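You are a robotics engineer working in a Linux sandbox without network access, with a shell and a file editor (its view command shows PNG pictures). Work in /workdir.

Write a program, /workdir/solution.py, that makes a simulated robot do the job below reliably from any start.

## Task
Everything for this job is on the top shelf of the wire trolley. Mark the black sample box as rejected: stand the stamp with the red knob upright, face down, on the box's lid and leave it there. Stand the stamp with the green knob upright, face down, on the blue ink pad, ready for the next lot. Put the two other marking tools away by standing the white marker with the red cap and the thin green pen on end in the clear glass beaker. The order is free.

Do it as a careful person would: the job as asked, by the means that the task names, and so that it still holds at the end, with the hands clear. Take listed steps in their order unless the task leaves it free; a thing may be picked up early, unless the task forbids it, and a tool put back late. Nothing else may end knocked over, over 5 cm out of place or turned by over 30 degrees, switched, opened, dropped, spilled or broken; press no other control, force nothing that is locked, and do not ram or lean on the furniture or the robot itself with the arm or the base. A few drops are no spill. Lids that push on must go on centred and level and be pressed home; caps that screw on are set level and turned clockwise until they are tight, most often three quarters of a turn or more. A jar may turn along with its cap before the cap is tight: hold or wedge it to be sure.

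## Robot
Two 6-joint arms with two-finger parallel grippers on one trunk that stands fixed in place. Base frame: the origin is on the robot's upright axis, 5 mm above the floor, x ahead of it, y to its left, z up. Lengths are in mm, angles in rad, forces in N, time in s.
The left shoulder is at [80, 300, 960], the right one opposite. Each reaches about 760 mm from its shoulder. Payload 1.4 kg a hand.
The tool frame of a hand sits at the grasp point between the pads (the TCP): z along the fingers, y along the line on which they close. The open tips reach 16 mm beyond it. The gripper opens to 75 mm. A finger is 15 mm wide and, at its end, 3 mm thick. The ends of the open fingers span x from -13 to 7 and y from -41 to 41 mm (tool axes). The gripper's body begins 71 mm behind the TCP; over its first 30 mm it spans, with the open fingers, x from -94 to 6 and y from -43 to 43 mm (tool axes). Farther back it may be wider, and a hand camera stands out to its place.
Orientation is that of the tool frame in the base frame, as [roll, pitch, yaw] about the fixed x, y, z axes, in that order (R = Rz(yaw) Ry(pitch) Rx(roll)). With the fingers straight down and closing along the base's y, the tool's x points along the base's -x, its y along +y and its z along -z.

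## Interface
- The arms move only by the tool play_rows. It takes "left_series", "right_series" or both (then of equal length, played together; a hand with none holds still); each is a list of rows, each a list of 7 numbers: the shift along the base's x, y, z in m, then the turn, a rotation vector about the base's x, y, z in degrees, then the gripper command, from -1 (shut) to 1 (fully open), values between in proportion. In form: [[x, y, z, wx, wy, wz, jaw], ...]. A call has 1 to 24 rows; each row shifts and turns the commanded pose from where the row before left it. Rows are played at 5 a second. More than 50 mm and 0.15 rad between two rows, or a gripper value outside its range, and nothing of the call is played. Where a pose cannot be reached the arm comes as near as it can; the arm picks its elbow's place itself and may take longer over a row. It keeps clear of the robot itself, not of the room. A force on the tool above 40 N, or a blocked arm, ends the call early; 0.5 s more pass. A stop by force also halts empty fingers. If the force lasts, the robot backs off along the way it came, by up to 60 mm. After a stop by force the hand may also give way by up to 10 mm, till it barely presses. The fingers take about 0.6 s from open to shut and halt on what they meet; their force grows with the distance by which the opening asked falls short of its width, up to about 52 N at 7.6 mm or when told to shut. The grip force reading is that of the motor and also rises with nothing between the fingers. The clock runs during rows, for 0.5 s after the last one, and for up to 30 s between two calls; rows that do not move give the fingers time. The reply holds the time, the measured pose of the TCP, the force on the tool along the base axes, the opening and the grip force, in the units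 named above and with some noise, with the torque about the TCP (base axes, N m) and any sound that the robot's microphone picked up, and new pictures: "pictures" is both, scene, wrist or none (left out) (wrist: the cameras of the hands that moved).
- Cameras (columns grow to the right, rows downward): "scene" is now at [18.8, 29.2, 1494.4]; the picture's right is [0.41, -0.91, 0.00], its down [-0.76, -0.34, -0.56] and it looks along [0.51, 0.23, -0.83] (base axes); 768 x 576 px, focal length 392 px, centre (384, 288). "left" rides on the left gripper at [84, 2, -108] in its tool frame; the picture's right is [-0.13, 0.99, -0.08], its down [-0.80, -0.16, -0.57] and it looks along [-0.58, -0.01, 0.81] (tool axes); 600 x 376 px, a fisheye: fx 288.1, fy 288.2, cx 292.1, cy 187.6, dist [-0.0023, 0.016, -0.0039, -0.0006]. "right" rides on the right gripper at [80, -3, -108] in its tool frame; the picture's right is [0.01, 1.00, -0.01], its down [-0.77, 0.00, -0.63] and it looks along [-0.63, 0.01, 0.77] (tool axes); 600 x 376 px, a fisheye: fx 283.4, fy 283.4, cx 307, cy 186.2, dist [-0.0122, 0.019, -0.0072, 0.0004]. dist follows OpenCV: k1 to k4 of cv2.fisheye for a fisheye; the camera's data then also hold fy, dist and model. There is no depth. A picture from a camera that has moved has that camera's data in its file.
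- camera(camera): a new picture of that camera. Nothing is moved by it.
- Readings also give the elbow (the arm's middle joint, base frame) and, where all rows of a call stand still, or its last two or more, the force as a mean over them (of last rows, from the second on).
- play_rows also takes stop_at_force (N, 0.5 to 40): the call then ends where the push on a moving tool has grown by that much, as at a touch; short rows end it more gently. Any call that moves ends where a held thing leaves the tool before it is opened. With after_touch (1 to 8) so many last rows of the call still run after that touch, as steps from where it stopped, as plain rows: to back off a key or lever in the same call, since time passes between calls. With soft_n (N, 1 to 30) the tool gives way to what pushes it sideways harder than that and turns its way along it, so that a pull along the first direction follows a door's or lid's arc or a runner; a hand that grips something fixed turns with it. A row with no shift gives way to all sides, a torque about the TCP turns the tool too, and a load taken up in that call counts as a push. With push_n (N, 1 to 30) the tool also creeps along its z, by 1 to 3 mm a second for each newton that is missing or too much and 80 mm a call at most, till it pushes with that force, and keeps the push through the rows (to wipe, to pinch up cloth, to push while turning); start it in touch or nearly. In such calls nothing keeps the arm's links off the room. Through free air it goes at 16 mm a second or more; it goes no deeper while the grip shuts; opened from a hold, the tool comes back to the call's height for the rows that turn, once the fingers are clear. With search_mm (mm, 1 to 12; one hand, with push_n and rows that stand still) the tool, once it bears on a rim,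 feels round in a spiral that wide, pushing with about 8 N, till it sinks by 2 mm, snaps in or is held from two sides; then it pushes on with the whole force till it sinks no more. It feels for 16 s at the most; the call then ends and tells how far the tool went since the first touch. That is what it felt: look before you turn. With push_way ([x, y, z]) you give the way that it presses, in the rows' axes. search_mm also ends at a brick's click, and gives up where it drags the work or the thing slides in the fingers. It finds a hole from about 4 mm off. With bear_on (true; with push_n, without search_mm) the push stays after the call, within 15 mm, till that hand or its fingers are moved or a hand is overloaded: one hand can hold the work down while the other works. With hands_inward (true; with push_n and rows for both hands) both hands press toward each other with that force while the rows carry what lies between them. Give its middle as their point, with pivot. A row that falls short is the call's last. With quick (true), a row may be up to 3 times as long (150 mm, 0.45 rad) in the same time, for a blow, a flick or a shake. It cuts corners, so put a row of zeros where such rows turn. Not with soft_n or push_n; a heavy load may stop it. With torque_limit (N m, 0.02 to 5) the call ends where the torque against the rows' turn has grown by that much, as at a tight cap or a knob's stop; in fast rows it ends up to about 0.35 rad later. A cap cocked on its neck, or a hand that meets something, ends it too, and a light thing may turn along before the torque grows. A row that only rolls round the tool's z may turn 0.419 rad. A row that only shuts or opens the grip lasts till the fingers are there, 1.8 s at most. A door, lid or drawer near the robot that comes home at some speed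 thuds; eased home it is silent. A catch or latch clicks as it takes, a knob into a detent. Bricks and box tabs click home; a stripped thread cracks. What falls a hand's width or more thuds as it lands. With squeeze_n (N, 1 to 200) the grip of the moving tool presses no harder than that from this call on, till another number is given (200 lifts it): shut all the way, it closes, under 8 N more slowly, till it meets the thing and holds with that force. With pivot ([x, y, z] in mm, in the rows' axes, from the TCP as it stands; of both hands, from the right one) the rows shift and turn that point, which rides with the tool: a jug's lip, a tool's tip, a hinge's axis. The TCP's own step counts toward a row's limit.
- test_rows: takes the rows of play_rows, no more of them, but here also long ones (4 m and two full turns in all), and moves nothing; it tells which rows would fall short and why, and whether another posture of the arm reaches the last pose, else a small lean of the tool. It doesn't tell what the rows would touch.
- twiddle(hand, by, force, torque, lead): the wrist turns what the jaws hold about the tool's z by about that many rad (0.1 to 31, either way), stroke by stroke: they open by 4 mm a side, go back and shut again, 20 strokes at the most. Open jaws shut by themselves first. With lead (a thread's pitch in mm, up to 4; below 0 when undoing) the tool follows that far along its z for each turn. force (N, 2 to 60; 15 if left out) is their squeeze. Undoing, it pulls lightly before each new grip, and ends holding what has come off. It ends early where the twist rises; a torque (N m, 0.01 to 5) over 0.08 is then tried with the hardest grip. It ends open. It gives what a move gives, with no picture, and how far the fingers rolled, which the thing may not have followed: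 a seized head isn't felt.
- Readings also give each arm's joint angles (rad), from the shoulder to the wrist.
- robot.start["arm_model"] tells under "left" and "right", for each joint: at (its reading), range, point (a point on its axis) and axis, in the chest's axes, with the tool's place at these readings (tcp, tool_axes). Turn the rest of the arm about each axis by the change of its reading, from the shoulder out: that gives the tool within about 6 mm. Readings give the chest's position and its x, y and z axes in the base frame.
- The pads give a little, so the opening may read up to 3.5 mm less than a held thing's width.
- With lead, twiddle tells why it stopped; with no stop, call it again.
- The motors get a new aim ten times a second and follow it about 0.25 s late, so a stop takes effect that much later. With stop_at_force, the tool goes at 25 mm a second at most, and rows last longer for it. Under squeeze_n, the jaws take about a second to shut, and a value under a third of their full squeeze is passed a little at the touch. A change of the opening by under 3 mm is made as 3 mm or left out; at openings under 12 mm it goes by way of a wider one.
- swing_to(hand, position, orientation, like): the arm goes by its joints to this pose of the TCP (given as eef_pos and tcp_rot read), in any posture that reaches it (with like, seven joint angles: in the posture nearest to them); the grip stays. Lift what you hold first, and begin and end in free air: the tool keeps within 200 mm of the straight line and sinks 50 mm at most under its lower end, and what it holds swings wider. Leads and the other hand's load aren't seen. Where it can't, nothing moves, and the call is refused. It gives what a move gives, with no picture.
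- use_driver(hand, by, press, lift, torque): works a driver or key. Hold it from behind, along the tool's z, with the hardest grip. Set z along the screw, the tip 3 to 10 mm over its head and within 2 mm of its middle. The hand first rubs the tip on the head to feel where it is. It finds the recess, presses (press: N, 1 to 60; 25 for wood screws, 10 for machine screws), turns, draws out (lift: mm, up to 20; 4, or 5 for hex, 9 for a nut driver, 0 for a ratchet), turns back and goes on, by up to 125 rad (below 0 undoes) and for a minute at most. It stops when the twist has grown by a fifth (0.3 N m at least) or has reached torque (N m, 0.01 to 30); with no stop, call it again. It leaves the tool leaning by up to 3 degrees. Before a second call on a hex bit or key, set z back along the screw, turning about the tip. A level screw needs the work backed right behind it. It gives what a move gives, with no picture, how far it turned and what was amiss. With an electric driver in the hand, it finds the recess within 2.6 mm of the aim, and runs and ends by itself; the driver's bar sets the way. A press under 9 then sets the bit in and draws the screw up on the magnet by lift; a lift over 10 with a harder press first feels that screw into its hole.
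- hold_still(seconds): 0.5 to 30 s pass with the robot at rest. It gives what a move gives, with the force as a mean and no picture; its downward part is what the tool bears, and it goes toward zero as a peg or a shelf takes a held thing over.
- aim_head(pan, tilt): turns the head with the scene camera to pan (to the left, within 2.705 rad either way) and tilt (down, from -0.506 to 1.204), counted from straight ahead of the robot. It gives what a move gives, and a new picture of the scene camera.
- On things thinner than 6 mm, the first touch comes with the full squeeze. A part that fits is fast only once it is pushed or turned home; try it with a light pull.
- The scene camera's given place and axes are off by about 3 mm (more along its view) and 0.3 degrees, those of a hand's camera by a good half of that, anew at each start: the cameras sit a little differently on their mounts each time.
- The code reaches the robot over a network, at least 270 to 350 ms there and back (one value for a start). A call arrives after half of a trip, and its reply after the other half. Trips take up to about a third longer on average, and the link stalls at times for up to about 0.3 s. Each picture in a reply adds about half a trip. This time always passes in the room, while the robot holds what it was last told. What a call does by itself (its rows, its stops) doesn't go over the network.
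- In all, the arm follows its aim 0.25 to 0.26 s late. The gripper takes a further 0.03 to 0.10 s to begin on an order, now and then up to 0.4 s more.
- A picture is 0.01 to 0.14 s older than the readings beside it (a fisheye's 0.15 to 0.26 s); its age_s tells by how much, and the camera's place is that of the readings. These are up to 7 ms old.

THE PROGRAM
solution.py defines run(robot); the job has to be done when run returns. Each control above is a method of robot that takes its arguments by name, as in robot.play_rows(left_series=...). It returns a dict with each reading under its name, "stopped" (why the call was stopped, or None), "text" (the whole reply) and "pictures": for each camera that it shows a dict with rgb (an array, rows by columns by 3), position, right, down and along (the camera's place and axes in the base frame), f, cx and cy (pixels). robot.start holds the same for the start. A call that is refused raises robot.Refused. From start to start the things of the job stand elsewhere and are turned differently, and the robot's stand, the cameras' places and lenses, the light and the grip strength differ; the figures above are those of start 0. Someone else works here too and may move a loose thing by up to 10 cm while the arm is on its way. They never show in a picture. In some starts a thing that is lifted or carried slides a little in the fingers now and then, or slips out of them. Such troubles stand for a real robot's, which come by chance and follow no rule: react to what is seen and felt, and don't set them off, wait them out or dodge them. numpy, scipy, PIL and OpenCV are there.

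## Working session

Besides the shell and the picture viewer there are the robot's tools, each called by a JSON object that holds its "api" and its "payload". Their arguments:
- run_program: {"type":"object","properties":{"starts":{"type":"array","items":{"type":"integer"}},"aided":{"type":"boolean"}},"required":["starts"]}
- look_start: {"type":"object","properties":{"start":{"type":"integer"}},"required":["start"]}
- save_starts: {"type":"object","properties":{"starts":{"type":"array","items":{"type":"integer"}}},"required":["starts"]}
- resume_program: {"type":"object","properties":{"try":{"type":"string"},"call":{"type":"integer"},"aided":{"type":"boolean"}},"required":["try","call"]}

Start 0 reads:
t: 0.0
left_eef_pos: [386.5, 292.4, 892.8]
left_tcp_rot: [-3.135, 0.005, 3.142]
left_force: [0.9, 0.1, -0.6]
left_torque: [-0.01, 0.0, -0.04]
left_finger_gap: 75.0
left_gripper_force: 0.0
left_joint angles: [0.017, 0.415, 0.0, 1.67, 1.052, 1.564, 0.017]
left_elbow: [186.0, 298.0, 1202.0]
right_eef_pos: [270.6, -20.8, 908.5]
right_tcp_rot: [3.131, -0.003, -3.138]
right_force: [0.0, 0.0, -0.2]
right_torque: [0.06, 0.0, 0.0]
right_finger_gap: 75.0
right_gripper_force: 0.0
right_joint angles: [0.827, 0.428, 0.0, 1.588, 1.119, 1.56, 0.824]
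right_elbow: [148.0, -205.0, 1199.9]
chest position: [0.0, -0.0, 959.9]
chest axes: [[1.0, -0.0001, 0.0], [0.0001, 1.0, 0.0], [0.0, 0.0, 1.0]]
head pan, tilt: [0.424, 0.977]
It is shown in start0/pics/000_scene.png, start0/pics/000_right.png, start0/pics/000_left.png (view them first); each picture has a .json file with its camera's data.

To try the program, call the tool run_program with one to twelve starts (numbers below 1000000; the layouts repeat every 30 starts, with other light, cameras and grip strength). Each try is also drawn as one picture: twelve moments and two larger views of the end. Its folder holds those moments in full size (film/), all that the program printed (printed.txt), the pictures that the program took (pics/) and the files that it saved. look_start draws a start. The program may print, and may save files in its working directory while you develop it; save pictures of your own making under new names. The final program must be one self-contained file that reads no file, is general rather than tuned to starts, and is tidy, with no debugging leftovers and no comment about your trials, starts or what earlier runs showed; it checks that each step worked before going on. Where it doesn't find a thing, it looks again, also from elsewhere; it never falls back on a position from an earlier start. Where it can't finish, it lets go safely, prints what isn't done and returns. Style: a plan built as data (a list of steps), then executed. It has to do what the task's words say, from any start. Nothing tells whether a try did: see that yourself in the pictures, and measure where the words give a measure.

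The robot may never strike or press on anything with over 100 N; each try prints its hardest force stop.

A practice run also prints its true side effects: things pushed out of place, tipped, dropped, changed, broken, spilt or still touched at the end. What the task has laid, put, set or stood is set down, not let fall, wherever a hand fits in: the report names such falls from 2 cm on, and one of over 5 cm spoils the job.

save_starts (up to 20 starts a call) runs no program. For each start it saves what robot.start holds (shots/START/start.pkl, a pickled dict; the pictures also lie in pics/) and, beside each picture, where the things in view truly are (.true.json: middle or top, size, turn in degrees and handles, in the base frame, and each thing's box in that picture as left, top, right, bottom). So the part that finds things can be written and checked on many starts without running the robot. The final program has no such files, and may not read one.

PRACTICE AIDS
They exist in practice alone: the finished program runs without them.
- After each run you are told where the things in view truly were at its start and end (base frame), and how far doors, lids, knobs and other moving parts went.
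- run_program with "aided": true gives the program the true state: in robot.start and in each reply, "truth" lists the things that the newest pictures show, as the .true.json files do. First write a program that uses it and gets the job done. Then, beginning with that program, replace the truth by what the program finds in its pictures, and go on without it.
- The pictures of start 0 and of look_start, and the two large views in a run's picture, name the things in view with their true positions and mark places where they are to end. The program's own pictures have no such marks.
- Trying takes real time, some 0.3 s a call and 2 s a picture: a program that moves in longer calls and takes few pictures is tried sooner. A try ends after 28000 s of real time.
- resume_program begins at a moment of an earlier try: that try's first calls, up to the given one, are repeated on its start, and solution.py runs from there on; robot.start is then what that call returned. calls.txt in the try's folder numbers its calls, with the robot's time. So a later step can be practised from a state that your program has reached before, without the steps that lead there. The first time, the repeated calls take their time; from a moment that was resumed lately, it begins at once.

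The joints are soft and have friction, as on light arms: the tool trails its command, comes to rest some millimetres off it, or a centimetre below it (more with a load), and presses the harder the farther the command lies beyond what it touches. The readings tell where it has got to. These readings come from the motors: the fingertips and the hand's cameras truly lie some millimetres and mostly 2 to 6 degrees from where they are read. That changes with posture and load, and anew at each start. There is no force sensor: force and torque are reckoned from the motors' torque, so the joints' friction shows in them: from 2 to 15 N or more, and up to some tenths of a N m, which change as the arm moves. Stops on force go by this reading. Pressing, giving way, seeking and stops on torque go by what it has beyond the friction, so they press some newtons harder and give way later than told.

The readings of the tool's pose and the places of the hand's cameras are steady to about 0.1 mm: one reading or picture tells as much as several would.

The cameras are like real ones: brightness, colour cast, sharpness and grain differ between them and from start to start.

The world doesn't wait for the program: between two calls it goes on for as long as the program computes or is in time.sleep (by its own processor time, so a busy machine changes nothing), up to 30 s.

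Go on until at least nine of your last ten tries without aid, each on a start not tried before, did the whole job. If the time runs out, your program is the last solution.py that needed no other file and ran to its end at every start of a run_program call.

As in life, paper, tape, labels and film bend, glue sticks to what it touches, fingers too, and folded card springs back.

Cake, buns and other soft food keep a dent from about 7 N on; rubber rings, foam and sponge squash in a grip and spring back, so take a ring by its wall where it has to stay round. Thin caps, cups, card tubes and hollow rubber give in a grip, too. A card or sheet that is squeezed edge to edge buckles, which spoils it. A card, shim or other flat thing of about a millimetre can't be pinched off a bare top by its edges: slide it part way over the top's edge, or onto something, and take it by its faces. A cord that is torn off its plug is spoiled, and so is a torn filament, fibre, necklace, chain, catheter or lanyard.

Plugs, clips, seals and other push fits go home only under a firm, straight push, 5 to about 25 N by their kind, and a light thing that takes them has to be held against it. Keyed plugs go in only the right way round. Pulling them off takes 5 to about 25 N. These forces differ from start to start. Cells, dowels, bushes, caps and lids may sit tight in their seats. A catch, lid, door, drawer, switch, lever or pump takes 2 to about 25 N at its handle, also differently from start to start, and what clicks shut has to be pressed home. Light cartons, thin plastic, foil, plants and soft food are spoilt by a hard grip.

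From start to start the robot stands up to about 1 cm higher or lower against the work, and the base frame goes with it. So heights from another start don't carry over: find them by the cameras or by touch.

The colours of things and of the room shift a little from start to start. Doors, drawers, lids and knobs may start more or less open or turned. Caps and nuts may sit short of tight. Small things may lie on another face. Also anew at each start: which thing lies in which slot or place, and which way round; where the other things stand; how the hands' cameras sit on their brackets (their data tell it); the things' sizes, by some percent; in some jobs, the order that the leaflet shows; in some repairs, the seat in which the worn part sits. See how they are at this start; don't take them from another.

```bash
cd /workdir; ls -laR . | head -50; cat start0/pics/*.json; nproc; free -g; python3 -c "import cv2, scipy, numpy; print(cv2.__version__, scipy.__version__, numpy.__version__)"; pip list 2>/dev/null
```

```text
.:
total 16
drwxr-xr-x  4 agent agent 4096 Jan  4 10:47 .
drwxr-xr-x 22 root  root  4096 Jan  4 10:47 ..
drwxr-xr-x  2 agent agent 4096 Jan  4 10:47 pics
drwxr-xr-x  3 agent agent 4096 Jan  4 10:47 start0

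./pics:
total 8
drwxr-xr-x 2 agent agent 4096 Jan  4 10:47 .
drwxr-xr-x 4 agent agent 4096 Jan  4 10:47 ..

./start0:
total 12
drwxr-xr-x 3 agent agent 4096 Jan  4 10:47 .
drwxr-xr-x 4 agent agent 4096 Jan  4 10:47 ..
drwxr-xr-x 2 agent agent 4096 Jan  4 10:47 pics

./start0/pics:
total 1424
drwxr-xr-x 2 agent agent   4096 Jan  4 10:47 .
drwxr-xr-x 3 agent agent   4096 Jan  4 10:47 ..
-rw-r--r-- 1 agent agent    274 Jan  1  1970 000_left.json
-rw-r--r-- 1 agent agent 388135 Jan  1  1970 000_left.png
-rw-r--r-- 1 agent agent    272 Jan  1  1970 000_right.json
-rw-r--r-- 1 agent agent 362120 Jan  1  1970 000_right.png
-rw-r--r-- 1 agent agent    194 Jan  1  1970 000_scene.json
-rw-r--r-- 1 agent agent 681924 Jan  1  1970 000_scene.png
{"position": [302.3, 294.7, 1001.4], "right": [0.1337, 0.9883, 0.0737], "down": [0.7996, -0.1515, 0.5811], "along": [0.5853, -0.0188, -0.8105], "f": 288.1, "cx": 292.1, "cy": 187.6, "fy": 288.2, "dist": [-0.0023, 0.016, -0.0039, -0.0006], "model": "fisheye", "age_s": 0.202}{"position": [191.3, -26.3, 1017.7], "right": [-0.0118, 0.9997, 0.0223], "down": [0.7754, -0.005, 0.6314], "along": [0.6313, 0.0248, -0.7751], "f": 283.4, "cx": 307.0, "cy": 186.2, "fy": 283.4, "dist": [-0.0122, 0.019, -0.0072, 0.0004], "model": "fisheye", "age_s": 0.211}{"position": [18.8, 29.2, 1494.4], "right": [0.4115, -0.9114, 0.0], "down": [-0.7555, -0.3411, -0.5594], "along": [0.5098, 0.2302, -0.8289], "f": 392.1, "cx": 384.0, "cy": 288.0, "age_s": 0.033}2
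               total        used        free      shared  buff/cache   available
Mem:               3           0           3           0           0           3
Swap:              0           0           0
4.12.0 1.16.1 2.3.5
```

View /workdir/start0/pics/000_scene.png

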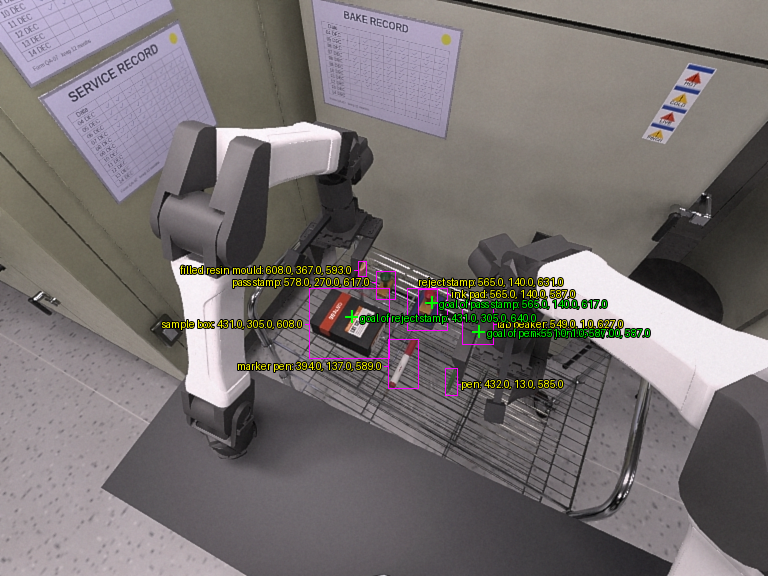

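View /workdir/start0/pics/000_right.png

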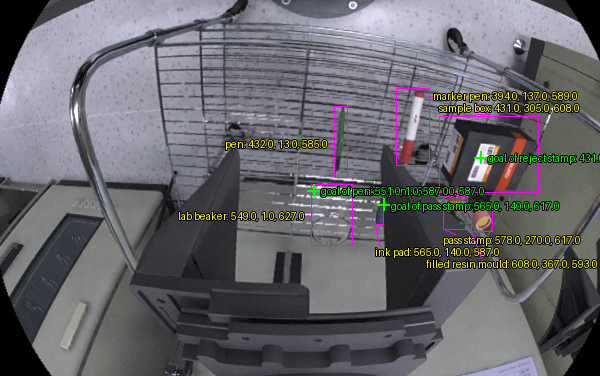

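View /workdir/start0/pics/000_left.png

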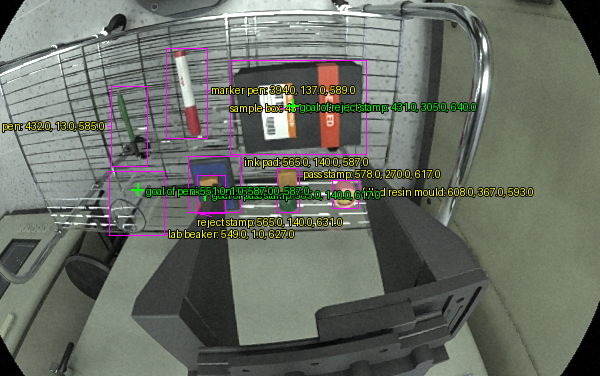

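{"api": "save_starts", "payload": {"starts": [0,1,2,3,4,5,6,7,8,9,10,11,12,13,14,15,16,17,18,19]}}

```text
shots/0: start.pkl, pics/000_scene.true.json, pics/000_right.true.json, pics/000_left.true.json
shots/1: start.pkl, pics/000_scene.true.json, pics/000_right.true.json, pics/000_left.true.json
shots/2: start.pkl, pics/000_scene.true.json, pics/000_right.true.json, pics/000_left.true.json
shots/3: start.pkl, pics/000_scene.true.json, pics/000_right.true.json, pics/000_left.true.json
shots/4: start.pkl, pics/000_scene.true.json, pics/000_right.true.json, pics/000_left.true.json
shots/5: start.pkl, pics/000_scene.true.json, pics/000_right.true.json, pics/000_left.true.json
shots/6: start.pkl, pics/000_scene.true.json, pics/000_right.true.json, pics/000_left.true.json
shots/7: start.pkl, pics/000_scene.true.json, pics/000_right.true.json, pics/000_left.true.json
shots/8: start.pkl, pics/000_scene.true.json, pics/000_right.true.json, pics/000_left.true.json
shots/9: start.pkl, pics/000_scene.true.json, pics/000_right.true.json, pics/000_left.true.json
shots/10: start.pkl, pics/000_scene.true.json, pics/000_right.true.json, pics/000_left.true.json
shots/11: start.pkl, pics/000_scene.true.json, pics/000_right.true.json, pics/000_left.true.json
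shots/12: start.pkl, pics/000_scene.true.json, pics/000_right.true.json, pics/000_left.true.json
shots/13: start.pkl, pics/000_scene.true.json, pics/000_right.true.json, pics/000_left.true.json
shots/14: start.pkl, pics/000_scene.true.json, pics/000_right.true.json, pics/000_left.true.json
shots/15: start.pkl, pics/000_scene.true.json, pics/000_right.true.json, pics/000_left.true.json
shots/16: start.pkl, pics/000_scene.true.json, pics/000_right.true.json, pics/000_left.true.json
shots/17: start.pkl, pics/000_scene.true.json, pics/000_right.true.json, pics/000_left.true.json
shots/18: start.pkl, pics/000_scene.true.json, pics/000_right.true.json, pics/000_left.true.json
shots/19: start.pkl, pics/000_scene.true.json, pics/000_right.true.json, pics/000_left.true.json
```

{"api": "save_starts", "payload": {"starts": [20,21,22,23,24,25,26,27,28,29,30,31,32,33,34,35,36,37,38,39]}}

```text
shots/20: start.pkl, pics/000_scene.true.json, pics/000_right.true.json, pics/000_left.true.json
shots/21: start.pkl, pics/000_scene.true.json, pics/000_right.true.json, pics/000_left.true.json
shots/22: start.pkl, pics/000_scene.true.json, pics/000_right.true.json, pics/000_left.true.json
shots/23: start.pkl, pics/000_scene.true.json, pics/000_right.true.json, pics/000_left.true.json
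shots/24: start.pkl, pics/000_scene.true.json, pics/000_right.true.json, pics/000_left.true.json
shots/25: start.pkl, pics/000_scene.true.json, pics/000_right.true.json, pics/000_left.true.json
shots/26: start.pkl, pics/000_scene.true.json, pics/000_right.true.json, pics/000_left.true.json
shots/27: start.pkl, pics/000_scene.true.json, pics/000_right.true.json, pics/000_left.true.json
shots/28: start.pkl, pics/000_scene.true.json, pics/000_right.true.json, pics/000_left.true.json
shots/29: start.pkl, pics/000_scene.true.json, pics/000_right.true.json, pics/000_left.true.json
shots/30: start.pkl, pics/000_scene.true.json, pics/000_right.true.json, pics/000_left.true.json
shots/31: start.pkl, pics/000_scene.true.json, pics/000_right.true.json, pics/000_left.true.json
shots/32: start.pkl, pics/000_scene.true.json, pics/000_right.true.json, pics/000_left.true.json
shots/33: start.pkl, pics/000_scene.true.json, pics/000_right.true.json, pics/000_left.true.json
shots/34: start.pkl, pics/000_scene.true.json, pics/000_right.true.json, pics/000_left.true.json
shots/35: start.pkl, pics/000_scene.true.json, pics/000_right.true.json, pics/000_left.true.json
shots/36: start.pkl, pics/000_scene.true.json, pics/000_right.true.json, pics/000_left.true.json
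shots/37: start.pkl, pics/000_scene.true.json, pics/000_right.true.json, pics/000_left.true.json
shots/38: start.pkl, pics/000_scene.true.json, pics/000_right.true.json, pics/000_left.true.json
shots/39: start.pkl, pics/000_scene.true.json, pics/000_right.true.json, pics/000_left.true.json
```

```bash
cd /workdir; ls -R shots/0; cat shots/0/pics/000_scene.true.json; echo; python3 -c "
import pickle
d=pickle.load(open('shots/0/start.pkl','rb'))
for k,v in d.items():
    if k=='pictures':
        for c,p in v.items(): print(c,{a:(b if a!='rgb' else b.shape) for a,b in p.items()})
    else: print(k,repr(v))
"
```

```text
shots/0:
pics
start.pkl

shots/0/pics:
000_left.json
000_left.png
000_left.true.json
000_right.json
000_right.png
000_right.true.json
000_scene.json
000_scene.png
000_scene.true.json
{"time_s": 0.0, "things": [{"name": "reject stamp", "centre": [565.0, 140.0, 631.0], "size": [60.0, 32.0, 74.0], "yaw": -2.0, "tilt": 0, "foot_top_z": [594.0, 668.0], "box": [418, 289, 437, 317]}, {"name": "sample box", "centre": [431.0, 305.0, 608.0], "size": [115.0, 167.0, 57.0], "yaw": -2.0, "tilt": 0, "foot_top_z": [580.0, 637.0], "box": [309, 288, 389, 358]}, {"name": "pass stamp", "centre": [578.0, 270.0, 617.0], "size": [60.0, 32.0, 74.0], "yaw": -2.0, "tilt": 0, "foot_top_z": [580.0, 654.0], "box": [376, 271, 395, 299]}, {"name": "ink pad", "centre": [565.0, 140.0, 587.0], "size": [110.0, 74.0, 14.0], "yaw": -2.0, "tilt": 0, "foot_top_z": [580.0, 594.0], "box": [407, 288, 447, 330]}, {"name": "marker pen", "centre": [394.0, 137.0, 589.0], "size": [135.0, 20.0, 18.0], "yaw": -2.0, "tilt": 0, "foot_top_z": [580.0, 598.0], "box": [388, 339, 418, 388]}, {"name": "lab beaker", "centre": [549.0, 1.0, 627.0], "size": [75.0, 71.0, 95.0], "yaw": -2.0, "tilt": 0, "foot_top_z":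 [580.0, 675.0], "box": [462, 302, 493, 344]}, {"name": "pen", "centre": [432.0, 13.0, 585.0], "size": [142.0, 12.0, 10.0], "yaw": -2.0, "tilt": 0, "foot_top_z": [580.0, 590.0], "box": [445, 368, 457, 395]}, {"name": "filled resin mould", "centre": [608.0, 367.0, 593.0], "size": [42.0, 41.0, 26.0], "yaw": -2.0, "tilt": 0, "foot_top_z": [580.0, 606.0], "box": [358, 261, 366, 276]}]}
stopped None
text 't: 0.0\nleft_eef_pos: [386.5, 292.4, 892.8]\nleft_tcp_rot: [-3.135, 0.005, 3.142]\nleft_force: [0.9, 0.1, -0.6]\nleft_torque: [-0.01, 0.0, -0.04]\nleft_finger_gap: 75.0\nleft_gripper_force: 0.0\nleft_joint angles: [0.017, 0.415, 0.0, 1.67, 1.052, 1.564, 0.017]\nleft_elbow: [186.0, 298.0, 1202.0]\nright_eef_pos: [270.6, -20.8, 908.5]\nright_tcp_rot: [3.131, -0.003, -3.138]\nright_force: [0.0, 0.0, -0.2]\nright_torque: [0.06, 0.0, 0.0]\nright_finger_gap: 75.0\nright_gripper_force: 0.0\nright_joint angles: [0.827, 0.428, 0.0, 1.588, 1.119, 1.56, 0.824]\nright_elbow: [148.0, -205.0, 1199.9]\nchest position: [0.0, -0.0, 959.9]\nchest axes: [[1.0, -0.0001, 0.0], [0.0001, 1.0, 0.0], [0.0, 0.0, 1.0]]\nhead pan, tilt: [0.424, 0.977]'
t 0.0
left_eef_pos [386.5, 292.4, 892.8]
left_tcp_rot [-3.135, 0.005, 3.142]
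left_force [0.9, 0.1, -0.6]
left_torque [-0.01, 0.0, -0.04]
left_finger_gap 75.0
left_gripper_force 0.0
left_joint angles [0.017, 0.415, 0.0, 1.67, 1.052, 1.564, 0.017]
left_elbow [186.0, 298.0, 1202.0]
right_eef_pos [270.6, -20.8, 908.5]
right_tcp_rot [3.131, -0.003, -3.138]
right_force [0.0, 0.0, -0.2]
right_torque [0.06, 0.0, 0.0]
right_finger_gap 75.0
right_gripper_force 0.0
right_joint angles [0.827, 0.428, 0.0, 1.588, 1.119, 1.56, 0.824]
right_elbow [148.0, -205.0, 1199.9]
chest position [0.0, -0.0, 959.9]
chest axes [[1.0, -0.0001, 0.0], [0.0001, 1.0, 0.0], [0.0, 0.0, 1.0]]
head pan, tilt [0.424, 0.977]
scene {'position': array([  18.8,   29.2, 1494.4]), 'right': array([ 0.4115, -0.9114,  0.    ]), 'down': array([-0.7555, -0.3411, -0.5594]), 'along': array([ 0.5098,  0.2302, -0.8289]), 'f': 392.1, 'cx': 384.0, 'cy': 288.0, 'age_s': 0.033, 'rgb': (576, 768, 3)}
right {'position': array([ 191.3,  -26.3, 1017.7]), 'right': array([-0.0118,  0.9997,  0.0223]), 'down': array([ 0.7754, -0.005 ,  0.6314]), 'along': array([ 0.6313,  0.0248, -0.7751]), 'f': 283.4, 'cx': 307.0, 'cy': 186.2, 'fy': 283.4, 'dist': array([-0.0122,  0.019 , -0.0072,  0.0004]), 'model': 'fisheye', 'age_s': 0.211, 'rgb': (376, 600, 3)}
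left {'position': array([ 302.3,  294.7, 1001.4]), 'right': array([0.1337, 0.9883, 0.0737]), 'down': array([ 0.7996, -0.1515,  0.5811]), 'along': array([ 0.5853, -0.0188, -0.8105]), 'f': 288.1, 'cx': 292.1, 'cy': 187.6, 'fy': 288.2, 'dist': array([-0.0023,  0.016 , -0.0039, -0.0006]), 'model': 'fisheye', 'age_s': 0.202, 'rgb': (376, 600, 3)}
arm_model {'left': {'at': [0.01693, 0.41504, 0.0, 1.67028, 1.05156, 1.56312, 0.01728], 'range': [[-2.58309, 3.01942], [-1.53589, 2.05949], [0.0, 0.0], [0.03491, 3.05433], [-1.53589, 1.53589], [0.03491, 3.10669], [-2.05949, 2.05949]], 'point': [[60.0, 300.0, -40.9], [80.0, 299.6, 0.0], [80.0, 299.6, 0.0], [186.4, 297.8, 241.6], [429.2, 293.7, 173.3], [469.1, 293.0, 99.5], [429.7, 293.4, 64.0]], 'axis': [[0.0, 0.0, -1.0], [0.017, 0.9999, 0.0], [0.0, 0.0, 0.0], [0.017, 0.9999, 0.0], [0.017, 0.9999, 0.0], [0.9998, -0.017, 0.0047], [-0.0046, 0.0078, 1.0]], 'slides': [False, False, False, False, False, False, False], 'tcp': [386.3, 292.4, -67.2], 'tool_axes': [[-1.0, -0.0003, -0.0046], [-0.0002, 1.0, -0.0078], [0.0046, -0.0078, -1.0]]}, 'right': {'at': [0.82746, 0.42795, 0.0, 1.58895, 1.11841, 1.56085, 0.8238], 'range': [[-2.58309, 3.01942], [-1.53589, 2.05949], [0.0, 0.0], [0.03491, 3.05433], [-1.53589, 1.53589], [0.03491, 3.10669], [-2.05949, 2.05949]], 'point': [[60.0, -300.0, -40.9], [73.5, -285.3, 0.0], [73.5, -285.3, 0.0], [147.7, -204.6, 240.2], [314.8, -22.8, 188.6], [341.8, 6.6, 114.8], [315.0, -22.1, 79.3]], 'axis': [[0.0, 0.0, 1.0], [-0.7362, 0.6768, 0.0], [0.0, 0.0, 0.0], [-0.7362, 0.6768, 0.0], [-0.7362, 0.6768, 0.0], [-0.6767, -0.7362, -0.0063], [-0.003, 0.0113, -0.9999]], 'slides': [False, False, False, False, False, False, False], 'tcp': [270.6, -20.8, -51.6], 'tool_axes': [[-1.0, -0.0037, 0.003], [-0.0037, 0.9999, 0.0113],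 [-0.003, 0.0113, -0.9999]]}}
```

```bash
cd /workdir; cat > tab.py <<'E'
import json,pickle,glob
for s in range(40):
    T={}
    for c in ['scene','left','right']:
        for t in json.load(open(f'shots/{s}/pics/000_{c}.true.json'))['things']: T[t['name']]=t
    d=pickle.load(open(f'shots/{s}/start.pkl','rb'))
    print(s,d['left_eef_pos'],d['right_eef_pos'],d['head pan, tilt'])
    for k in sorted(T):
        t=T[k]; print('   ',k[:12].ljust(12),[int(x) for x in t['centre']],[int(x) for x in t['size']],t['yaw'],t['tilt'],t['foot_top_z'][0])
E
python3 tab.py | head -130
```

```text
0 [386.5, 292.4, 892.8] [270.6, -20.8, 908.5] [0.424, 0.977]
    filled resin [608, 367, 593] [42, 41, 26] -2.0 0 580.0
    ink pad      [565, 140, 587] [110, 74, 14] -2.0 0 580.0
    lab beaker   [549, 1, 627] [75, 71, 95] -2.0 0 580.0
    marker pen   [394, 137, 589] [135, 20, 18] -2.0 0 580.0
    pass stamp   [578, 270, 617] [60, 32, 74] -2.0 0 580.0
    pen          [432, 13, 585] [142, 12, 10] -2.0 0 580.0
    reject stamp [565, 140, 631] [60, 32, 74] -2.0 0 594.0
    sample box   [431, 305, 608] [115, 167, 57] -2.0 0 580.0
1 [308.3, 128.3, 975.4] [357.5, -165.1, 927.8] [-0.222, 0.899]
    ink pad      [610, 25, 600] [110, 74, 14] 2.0 0 593.0
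    lab beaker   [603, -115, 640] [75, 71, 95] 2.0 0 593.0
    marker pen   [439, 11, 602] [135, 20, 18] 2.0 0 593.0
    pass stamp   [614, 155, 630] [60, 32, 74] 2.0 0 593.0
    pen          [485, -111, 598] [142, 12, 10] 2.0 0 593.0
    reject stamp [610, 25, 644] [60, 32, 74] 2.0 0 607.0
    sample box   [465, 180, 619] [107, 167, 53] 2.0 0 593.0
2 [339.7, 203.1, 969.9] [316.2, -104.6, 963.3] [0.286, 1.009]
    filled resin [572, 265, 602] [42, 41, 26] 4.0 0 589.0
    ink pad      [556, 35, 596] [110, 74, 14] 4.0 0 589.0
    lab beaker   [556, -105, 636] [75, 71, 95] 4.0 0 589.0
    marker pen   [386, 12, 598] [135, 20, 18] 4.0 0 589.0
    pass stamp   [554, 165, 626] [60, 32, 74] 4.0 0 589.0
    pen          [437, -107, 594] [142, 12, 10] 4.0 0 589.0
    reject stamp [556, 35, 640] [60, 32, 74] 4.0 0 603.0
    sample box   [403, 183, 617] [112, 154, 57] 4.0 0 589.0
3 [377.5, 280.6, 920.3] [270.8, -40.3, 978.9] [-0.016, 1.051]
    filled resin [589, 327, 595] [42, 41, 26] 0.0 0 582.0
    ink pad      [553, 99, 589] [110, 74, 14] 0.0 0 582.0
    lab beaker   [542, -41, 630] [75, 71, 95] 0.0 0 582.0
    marker pen   [382, 90, 591] [135, 20, 18] 0.0 0 582.0
    pass stamp   [562, 228, 619] [60, 32, 74] 0.0 0 582.0
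    pen          [424, -33, 587] [142, 12, 10] 0.0 0 582.0
    reject stamp [553, 99, 633] [60, 32, 74] 0.0 0 596.0
    sample box   [414, 259, 611] [115, 154, 57] 0.0 0 582.0
4 [301.3, 144.5, 976.8] [314.5, -113.9, 964.5] [0.344, 1.126]
    ink pad      [621, 37, 582] [110, 74, 14] -2.0 0 575.0
    lab beaker   [606, -102, 622] [75, 71, 95] -2.0 0 575.0
    marker pen   [450, 34, 584] [135, 20, 18] -2.0 0 575.0
    pass stamp   [633, 167, 612] [60, 32, 74] -2.0 0 575.0
    pen          [488, -90, 580] [142, 12, 10] -2.0 0 575.0
    reject stamp [621, 37, 626] [60, 32, 74] -2.0 0 589.0
    sample box   [486, 201, 601] [115, 159, 53] -2.0 0 575.0
5 [323.0, 77.1, 942.9] [331.9, -212.2, 986.2] [0.101, 1.166]
    ink pad      [579, -66, 587] [110, 74, 14] -3.0 0 580.0
    lab beaker   [562, -206, 628] [75, 71, 95] -3.0 0 580.0
    marker pen   [408, -68, 589] [135, 20, 18] -3.0 0 580.0
    pass stamp   [593, 63, 617] [60, 32, 74] -3.0 0 580.0
    pen          [444, -193, 585] [142, 12, 10] -3.0 0 580.0
    reject stamp [579, -66, 631] [60, 32, 74] -3.0 0 594.0
    sample box   [446, 99, 609] [107, 154, 57] -3.0 0 580.0
6 [328.8, 398.5, 966.8] [271.5, 14.1, 955.9] [0.258, 0.89]
    filled resin [566, 447, 604] [42, 41, 26] 5.0 0 591.0
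    ink pad      [552, 216, 598] [110, 74, 14] 5.0 0 591.0
    lab beaker   [554, 76, 638] [75, 71, 95] 5.0 0 591.0
    marker pen   [383, 192, 600] [135, 20, 18] 5.0 0 591.0
    pass stamp   [549, 346, 628] [60, 32, 74] 5.0 0 591.0
    pen          [436, 73, 596] [142, 12, 10] 5.0 0 591.0
    reject stamp [552, 216, 642] [60, 32, 74] 5.0 0 605.0
    sample box   [399, 362, 617] [113, 167, 52] 5.0 0 591.0
7 [326.2, 219.6, 954.9] [328.0, -61.0, 893.7] [0.021, 1.201]
    filled resin [460, 296, 590] [42, 41, 26] 6.0 0 577.0
    ink pad      [452, 65, 584] [110, 74, 14] 6.0 0 577.0
    lab beaker   [457, -75, 625] [75, 71, 95] 6.0 0 577.0
    marker pen   [283, 37, 586] [135, 20, 18] 6.0 0 577.0
    pass stamp   [445, 195, 614] [60, 32, 74] 6.0 0 577.0
    pen          [339, -80, 582] [142, 12, 10] 6.0 0 577.0
    reject stamp [452, 65, 628] [60, 32, 74] 6.0 0 591.0
    sample box   [294, 208, 604] [110, 167, 54] 6.0 0 577.0
8 [309.9, 126.3, 950.4] [303.7, -138.9, 975.0] [0.365, 1.168]
    ink pad      [591, 39, 585] [110, 74, 14] 2.0 0 578.0
    lab beaker   [586, -101, 626] [75, 71, 95] 2.0 0 578.0
    marker pen   [420, 22, 587] [135, 20, 18] 2.0 0 578.0
    pass stamp   [593, 169, 615] [60, 32, 74] 2.0 0 578.0
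    pen          [468, -99, 583] [142, 12, 10] 2.0 0 578.0
    reject stamp [591, 39, 629] [60, 32, 74] 2.0 0 592.0
    sample box   [444, 192, 606] [115, 167, 54] 2.0 0 578.0
9 [279.4, 278.6, 998.2] [272.9, -2.9, 933.6] [0.592, 0.913]
    ink pad      [584, 194, 591] [110, 74, 14] 6.0 0 584.0
    lab beaker   [587, 54, 631] [75, 71, 95] 6.0 0 584.0
    marker pen   [415, 167, 593] [135, 20, 18] 6.0 0 584.0
    pass stamp   [578, 324, 621] [60, 32, 74] 6.0 0 584.0
    pen          [469, 49, 589] [142, 12, 10] 6.0 0 584.0
    reject stamp [584, 194, 635] [60, 32, 74] 6.0 0 598.0
    sample box   [428, 338, 611] [113, 166, 55] 6.0 0 584.0
10 [395.9, 239.5, 908.1] [321.1, -84.8, 919.3] [0.454, 1.201]
    filled resin [614, 348, 596] [42, 41, 26] 3.0 0 583.0
    ink pad      [590, 118, 590] [110, 74, 14] 3.0 0 583.0
    lab beaker   [586, -22, 631] [75, 71, 95] 3.0 0 583.0
    marker pen   [420, 101, 592] [135, 20, 18] 3.0 0 583.0
    pass stamp   [592, 248, 620] [60, 32, 74] 3.0 0 583.0
    pen          [468, -20, 588] [142, 12, 10] 3.0 0 583.0
    reject stamp [590, 118, 634] [60, 32, 74] 3.0 0 597.0
    sample box   [443, 271, 609] [115, 167, 53] 3.0 0 583.0
11 [347.9, 189.1, 937.6] [373.1, -129.7, 915.8] [0.164, 0.998]
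    filled resin [489, 297, 603] [42, 41, 26] 6.0 0 590.0
    ink pad      [477, 67, 597] [110, 74, 14] 6.0 0 590.0
    lab beaker   [481, -73, 638] [75, 71, 95] 6.0 0 590.0
    marker pen   [308, 40, 599] [135, 20, 18] 6.0 0 590.0
    pass stamp   [473, 197, 627] [60, 32, 74] 6.0 0 590.0
    pen          [363, -78, 595] [142, 12, 10] 6.0 0 590.0
    reject stamp [477, 67, 641] [60, 32, 74] 6.0 0 604.0
    sample box   [322, 211, 619] [105, 165, 57] 6.0 0 590.0
12 [273.8, -5.8, 958.2] [366.0, -406.8, 919.7] [-0.058, 1.201]
    ink pad      [543, -187, 583] [110, 74, 14] -5.0 0 576.0
    lab beaker   [521, -325, 624] [75, 71, 95] -5.0 0 576.0
    marker pen   [372, -182, 585] [135, 20, 18] -5.0 0 576.0
    pass stamp   [562, -58, 613] [60, 32, 74] -5.0 0 576.0
    pen          [404, -308, 581] [142, 12, 10] -5.0 0 576.0
    reject stamp [543, -187, 627] [60, 32, 74] -5.0 0 590.0
    sample box   [416, -16, 603] [111, 152, 53] -5.0 0 576.0
13 [323.1, 85.8, 939.8] [346.9, -186.2, 944.5] [0.323, 1.201]
    filled resin [547, 165, 595] [42, 41, 26] -2.0 0 582.0
    ink pad      [505, -62, 589] [110, 74, 14] -2.0 0 582.0
    lab beaker   [489, -201, 629] [75, 71, 95] -2.0 0 582.0
    marker pen   [334, -65, 591] [135, 20, 18] -2.0 0 582.0
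    pass stamp   [517, 68, 619] [60, 32, 74] -2.0 0 582.0
    pen          [372, -189, 587] [142, 12, 10] -2.0 0 582.0
    reject stamp [505, -62, 633] [60, 32, 74] -2.0 0 596.0
    sample box   [370, 102, 610] [113, 167, 57] -2.0 0 582.0
14 [378.5, 112.7, 906.1] [344.4, -191.9, 933.1] [0.145, 1.08]
    filled resin [637, 153, 590] [42, 41, 26] -5.0 0 577.0
    ink pad      [583, -71, 584] [110, 74, 14] -5.0 0 577.0
    lab beaker   [561, -210, 625] [75, 71, 95] -5.0 0 577.0
    marker pen   [412, -66, 586] [135, 20, 18] -5.0 0 577.0
    pass stamp   [602, 57, 614] [60, 32, 74] -5.0 0 577.0
    pen          [444, -192, 582] [142, 12, 10] -5.0 0 577.0
    reject stamp [583, -71, 628] [60, 32, 74] -5.0 0 591.0
    sample box   [457, 99, 606] [115, 157, 57] -5.0 0 577.0
15 [317.0, 105.4, 956.0] [366.0, -145.9, 916.3] [0.061, 1.201]Traceback (most recent call last):
  File "/workdir/tab.py", line 9, in <module>
    t=T[k]; print('   ',k[:12].ljust(12),[int(x) for x in t['centre']],[int(x) for x in t['size']],t['yaw'],t['tilt'],t['foot_top_z'][0])
            ~~~~~^^^^^^^^^^^^^^^^^^^^^^^^^^^^^^^^^^^^^^^^^^^^^^^^^^^^^^^^^^^^^^^^^^^^^^^^^^^^^^^^^^^^^^^^^^^^^^^^^^^^^^^^^^^^^^^^^^^^^^^^
BrokenPipeError: [Errno 32] Broken pipe
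```

```bash
cd /workdir; mkdir -p v; python3 -c "
import cv2,numpy as np
ims=[cv2.imread(f'shots/{s}/pics/000_scene.png')[176:576,168:768] for s in range(1,10)]
cv2.imwrite('v/m1.png',np.vstack([np.hstack(ims[i*3:i*3+3]) for i in range(3)]))
"
```

```text
(no output)
```

View /workdir/v/m1.png

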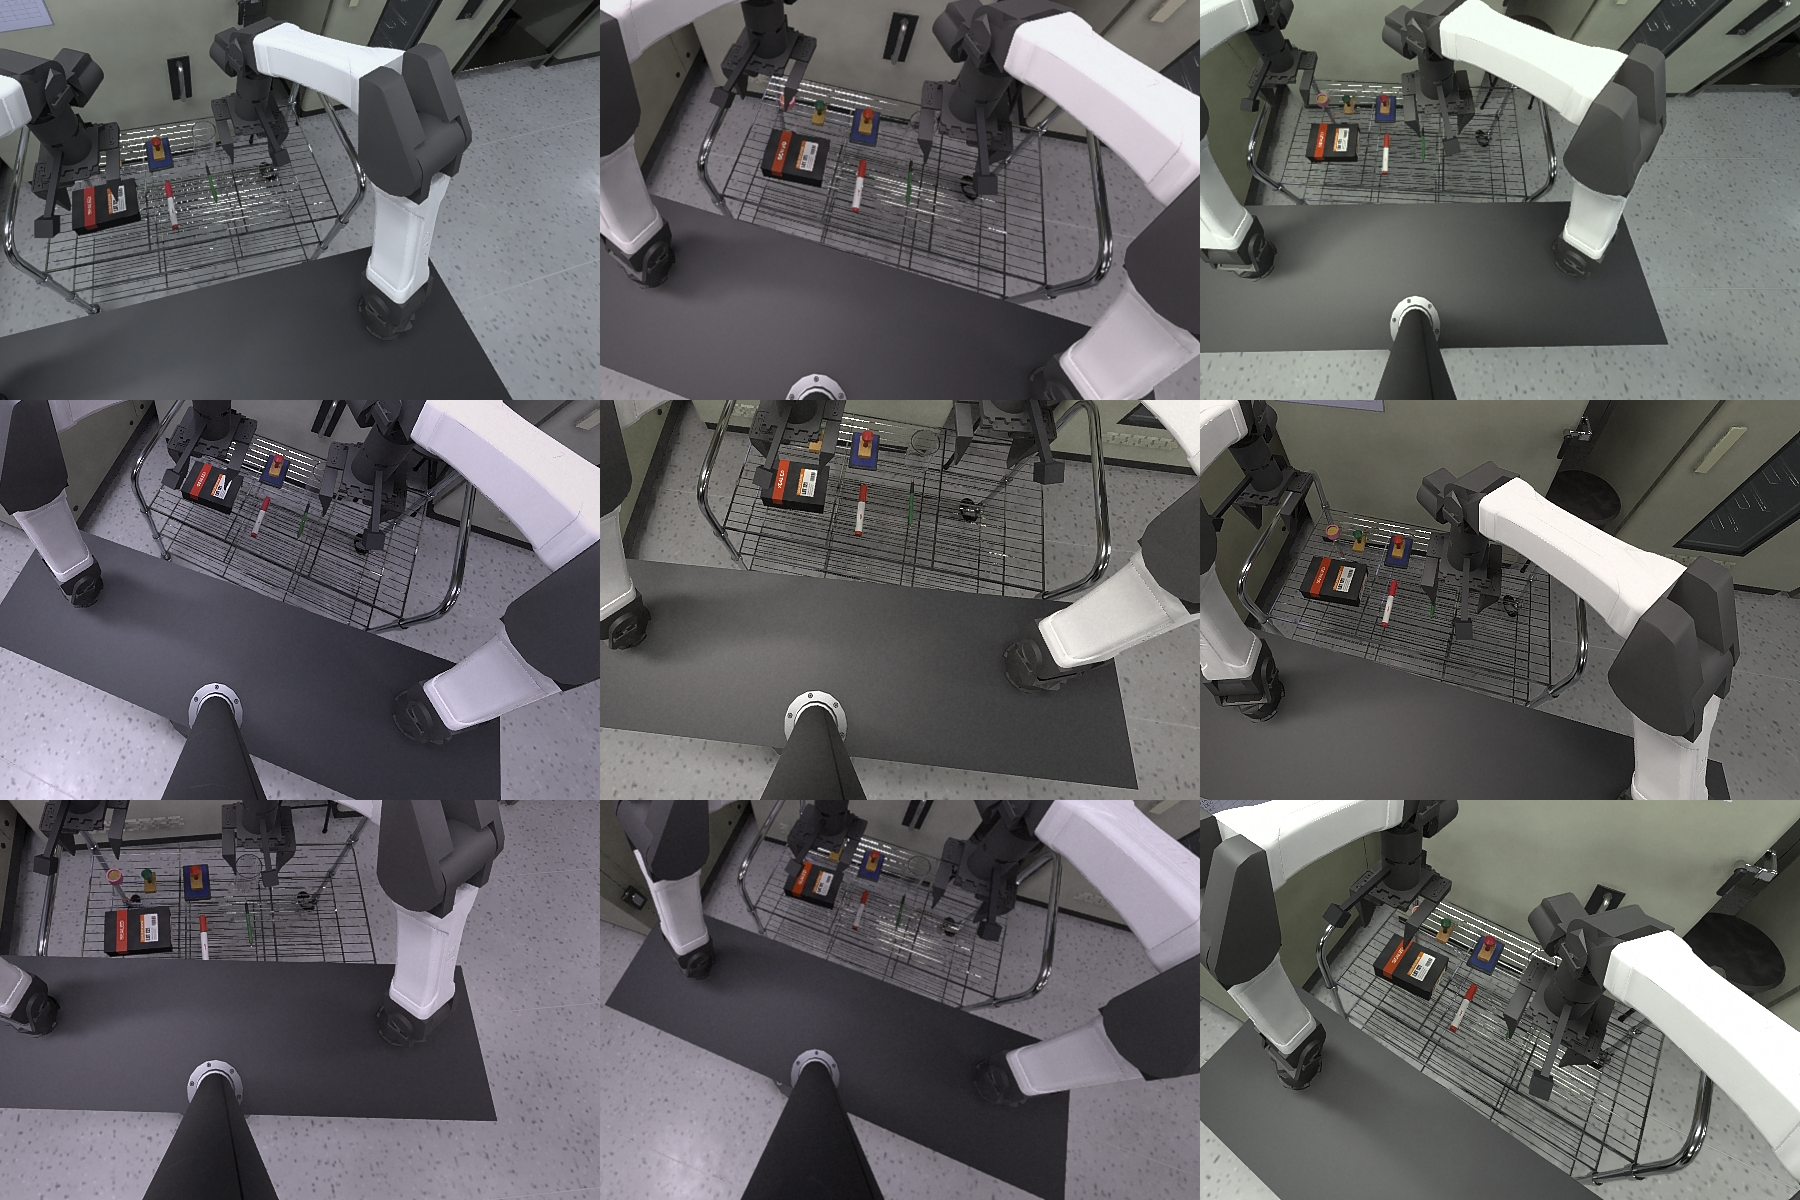

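```bash
cd /workdir; cat > tab.py <<'E'
import json,pickle,glob,numpy as np
for s in range(40):
    T={}
    for c in ['scene','left','right']:
        for t in json.load(open(f'shots/{s}/pics/000_{c}.true.json'))['things']: T[t['name']]=t
    d=pickle.load(open(f'shots/{s}/start.pkl','rb'))
    p=T['ink pad']; a=np.radians(p['yaw']); R=np.array([[np.cos(a),np.sin(a)],[-np.sin(a),np.cos(a)]])
    o=f"{s} pad {[int(x) for x in p['centre']]} {p['yaw']} f{d['pictures']['scene']['f']} "
    for k in sorted(T):
        if k in('ink pad',): continue
        t=T[k]; r=R@(np.array(t['centre'])-p['centre'])[:2]
        o+=f" {k[:4]}({r[0]:.0f},{r[1]:.0f},{t['yaw']-p['yaw']:.0f})"
    print(o)
E
python3 tab.py; python3 -c "
import cv2,numpy as np
ims=[cv2.imread(f'shots/{s}/pics/000_{c}.png') for s in (1,2,3,7,10,12) for c in ('left','right')]
cv2.imwrite('v/m1.png',np.vstack([np.hstack(ims[i*3:i*3+3]) for i in range(4)]))
"
```

```text
0 pad [565, 140, 587] -2.0 f392.1  fill(35,228,0) lab (-11,-139,0) mark(-171,-9,0) pass(8,130,0) pen(-128,-132,0) reje(0,0,0) samp(-140,160,0)
1 pad [610, 25, 600] 2.0 f345.2  lab (-12,-140,0) mark(-171,-8,0) pass(9,130,0) pen(-130,-132,0) reje(0,0,0) samp(-140,160,0)
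2 pad [556, 35, 596] 4.0 f376.8  fill(32,228,0) lab (-10,-140,0) mark(-171,-11,0) pass(7,130,0) pen(-129,-133,0) reje(0,0,0) samp(-142,158,0)
3 pad [553, 99, 589] 0.0 f292.3  fill(36,228,0) lab (-11,-140,0) mark(-171,-9,0) pass(9,129,0) pen(-129,-132,0) reje(0,0,0) samp(-139,160,0)
4 pad [621, 37, 582] -2.0 f330.5  lab (-10,-139,0) mark(-171,-9,0) pass(7,130,0) pen(-128,-132,0) reje(0,0,0) samp(-141,159,0)
5 pad [579, -66, 587] -3.0 f391.4  lab (-10,-141,0) mark(-171,-11,0) pass(7,130,0) pen(-128,-134,0) reje(0,0,0) samp(-141,158,0)
6 pad [552, 216, 598] 5.0 f335.2  fill(34,229,0) lab (-10,-140,0) mark(-170,-9,0) pass(8,130,0) pen(-128,-132,0) reje(0,0,0) samp(-140,159,0)
7 pad [452, 65, 584] 6.0 f351.5  fill(32,229,0) lab (-10,-140,0) mark(-171,-10,0) pass(7,130,0) pen(-128,-132,0) reje(0,0,0) samp(-142,159,0)
8 pad [591, 39, 585] 2.0 f304.8  lab (-10,-140,0) mark(-171,-11,0) pass(7,130,0) pen(-128,-134,0) reje(0,0,0) samp(-142,158,0)
9 pad [584, 194, 591] 6.0 f382.1  lab (-12,-140,0) mark(-171,-9,0) pass(8,130,0) pen(-130,-132,0) reje(0,0,0) samp(-140,160,0)
10 pad [590, 118, 590] 3.0 f353.8  fill(36,228,0) lab (-11,-140,0) mark(-171,-8,0) pass(9,130,0) pen(-129,-131,0) reje(0,0,0) samp(-139,160,0)
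11 pad [477, 67, 597] 6.0 f345.2  fill(36,227,0) lab (-11,-140,0) mark(-171,-9,0) pass(10,130,0) pen(-129,-132,0) reje(0,0,0) samp(-139,159,0)
12 pad [543, -187, 583] -5.0 f359.4  lab (-10,-139,0) mark(-171,-10,0) pass(8,130,0) pen(-128,-133,0) reje(0,0,0) samp(-141,159,0)
13 pad [505, -62, 589] -2.0 f333.9  fill(34,228,0) lab (-11,-139,0) mark(-171,-9,0) pass(7,130,0) pen(-128,-132,0) reje(0,0,0) samp(-141,159,0)
14 pad [583, -71, 584] -5.0 f369.6  fill(34,228,0) lab (-10,-140,0) mark(-171,-10,0) pass(8,129,0) pen(-128,-133,0) reje(0,0,0) samp(-140,158,0)
15 pad [542, -22, 592] 4.0 f317.5  fill(34,228,0) lab (-11,-140,0) mark(-171,-9,0) pass(8,130,0) pen(-129,-132,0) reje(0,0,0) samp(-140,159,0)
16 pad [496, -17, 585] 6.0 f297.9  fill(35,229,0) lab (-11,-140,0) mark(-171,-9,0) pass(9,130,0) pen(-128,-131,0) reje(0,0,0) samp(-140,160,0)
17 pad [591, -4, 588] -3.0 f385.5  lab (-11,-140,0) mark(-171,-9,0) pass(8,131,0) pen(-128,-132,0) reje(0,0,0) samp(-141,159,0)
18 pad [621, 40, 596] -5.0 f294.8  lab (-11,-140,0) mark(-171,-9,0) pass(9,129,0) pen(-129,-132,0) reje(0,0,0) samp(-139,159,0)
19 pad [633, -79, 584] -3.0 f368.9  lab (-11,-140,0) mark(-171,-9,0) pass(8,130,0) pen(-129,-132,0) reje(0,0,0) samp(-141,160,0)
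20 pad [472, -4, 601] 5.0 f297.0  fill(32,228,0) lab (-9,-141,0) mark(-172,-11,0) pass(6,129,0) pen(-128,-133,0) reje(0,0,0) samp(-142,157,0)
21 pad [560, -11, 583] 5.0 f375.1  fill(33,228,0) lab (-10,-140,0) mark(-171,-10,0) pass(7,130,0) pen(-128,-133,0) reje(0,0,0) samp(-141,158,0)
22 pad [578, -10, 599] 5.0 f313.1  lab (-11,-140,0) mark(-171,-8,0) pass(9,130,0) pen(-129,-131,0) reje(0,0,0) samp(-140,161,0)
23 pad [545, -57, 596] -7.0 f356.2  lab (-10,-139,0) mark(-171,-11,0) pass(6,130,0) pen(-128,-133,0) reje(0,0,0) samp(-142,158,0)
24 pad [573, 12, 594] 5.0 f324.0  fill(35,228,0) lab (-11,-140,0) mark(-171,-9,0) pass(8,130,0) pen(-129,-132,0) reje(0,0,0) samp(-140,160,0)
25 pad [524, -12, 585] -3.0 f391.4  fill(33,228,0) lab (-11,-140,0) mark(-172,-10,0) pass(7,130,0) pen(-128,-133,0) reje(0,0,0) samp(-142,159,0)
26 pad [614, 36, 592] -1.0 f291.2  lab (-12,-139,0) mark(-171,-8,0) pass(9,130,0) pen(-129,-131,0) reje(0,0,0) samp(-140,160,0)
27 pad [563, 9, 602] 5.0 f295.2  lab (-9,-140,0) mark(-171,-10,0) pass(7,130,0) pen(-127,-133,0) reje(0,0,0) samp(-141,158,0)
28 pad [591, -55, 589] -1.0 f380.4  fill(35,228,0) lab (-12,-140,0) mark(-171,-9,0) pass(9,129,0) pen(-130,-132,0) reje(0,0,0) samp(-140,160,0)
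29 pad [613, 157, 585] 1.0 f347.4  lab (-9,-140,0) mark(-171,-10,0) pass(7,130,0) pen(-128,-133,0) reje(0,0,0) samp(-141,158,0)
30 pad [565, 140, 587] -2.0 f360.4  lab (-11,-139,0) mark(-171,-9,0) pass(8,130,0) pen(-128,-132,0) reje(0,0,0) samp(-140,160,0)
31 pad [610, 25, 600] 2.0 f302.7  fill(35,228,0) lab (-12,-140,0) mark(-171,-8,0) pass(9,130,0) pen(-130,-132,0) reje(0,0,0) samp(-140,160,0)
32 pad [556, 35, 596] 4.0 f286.7  fill(32,228,0) lab (-10,-140,0) mark(-171,-11,0) pass(7,130,0) pen(-129,-133,0) reje(0,0,0) samp(-142,158,0)
33 pad [553, 98, 589] 0.0 f374.2  fill(36,228,0) lab (-11,-139,0) mark(-171,-8,0) pass(9,130,0) pen(-129,-131,0) reje(0,0,0) samp(-139,160,0)
34 pad [621, 37, 582] -2.0 f331.5  fill(34,228,0) lab (-10,-139,0) mark(-171,-9,0) pass(7,130,0) pen(-128,-132,0) reje(0,0,0) samp(-141,159,0)
35 pad [579, -66, 587] -3.0 f304.9  fill(33,228,0) lab (-10,-141,0) mark(-171,-11,0) pass(7,130,0) pen(-128,-134,0) reje(0,0,0) samp(-141,158,0)
36 pad [552, 217, 598] 5.0 f307.8  lab (-10,-140,0) mark(-171,-10,0) pass(8,130,0) pen(-128,-133,0) reje(0,0,0) samp(-141,159,0)
37 pad [452, 65, 584] 6.0 f379.5  fill(32,229,0) lab (-10,-140,0) mark(-171,-10,0) pass(7,130,0) pen(-128,-133,0) reje(0,0,0) samp(-142,159,0)
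38 pad [591, 39, 585] 2.0 f319.0  fill(32,229,0) lab (-10,-140,0) mark(-171,-11,0) pass(7,130,0) pen(-128,-134,0) reje(0,0,0) samp(-142,158,0)
39 pad [584, 194, 591] 6.0 f376.4  lab (-12,-140,0) mark(-171,-9,0) pass(8,130,0) pen(-130,-132,0) reje(0,0,0) samp(-140,160,0)
```

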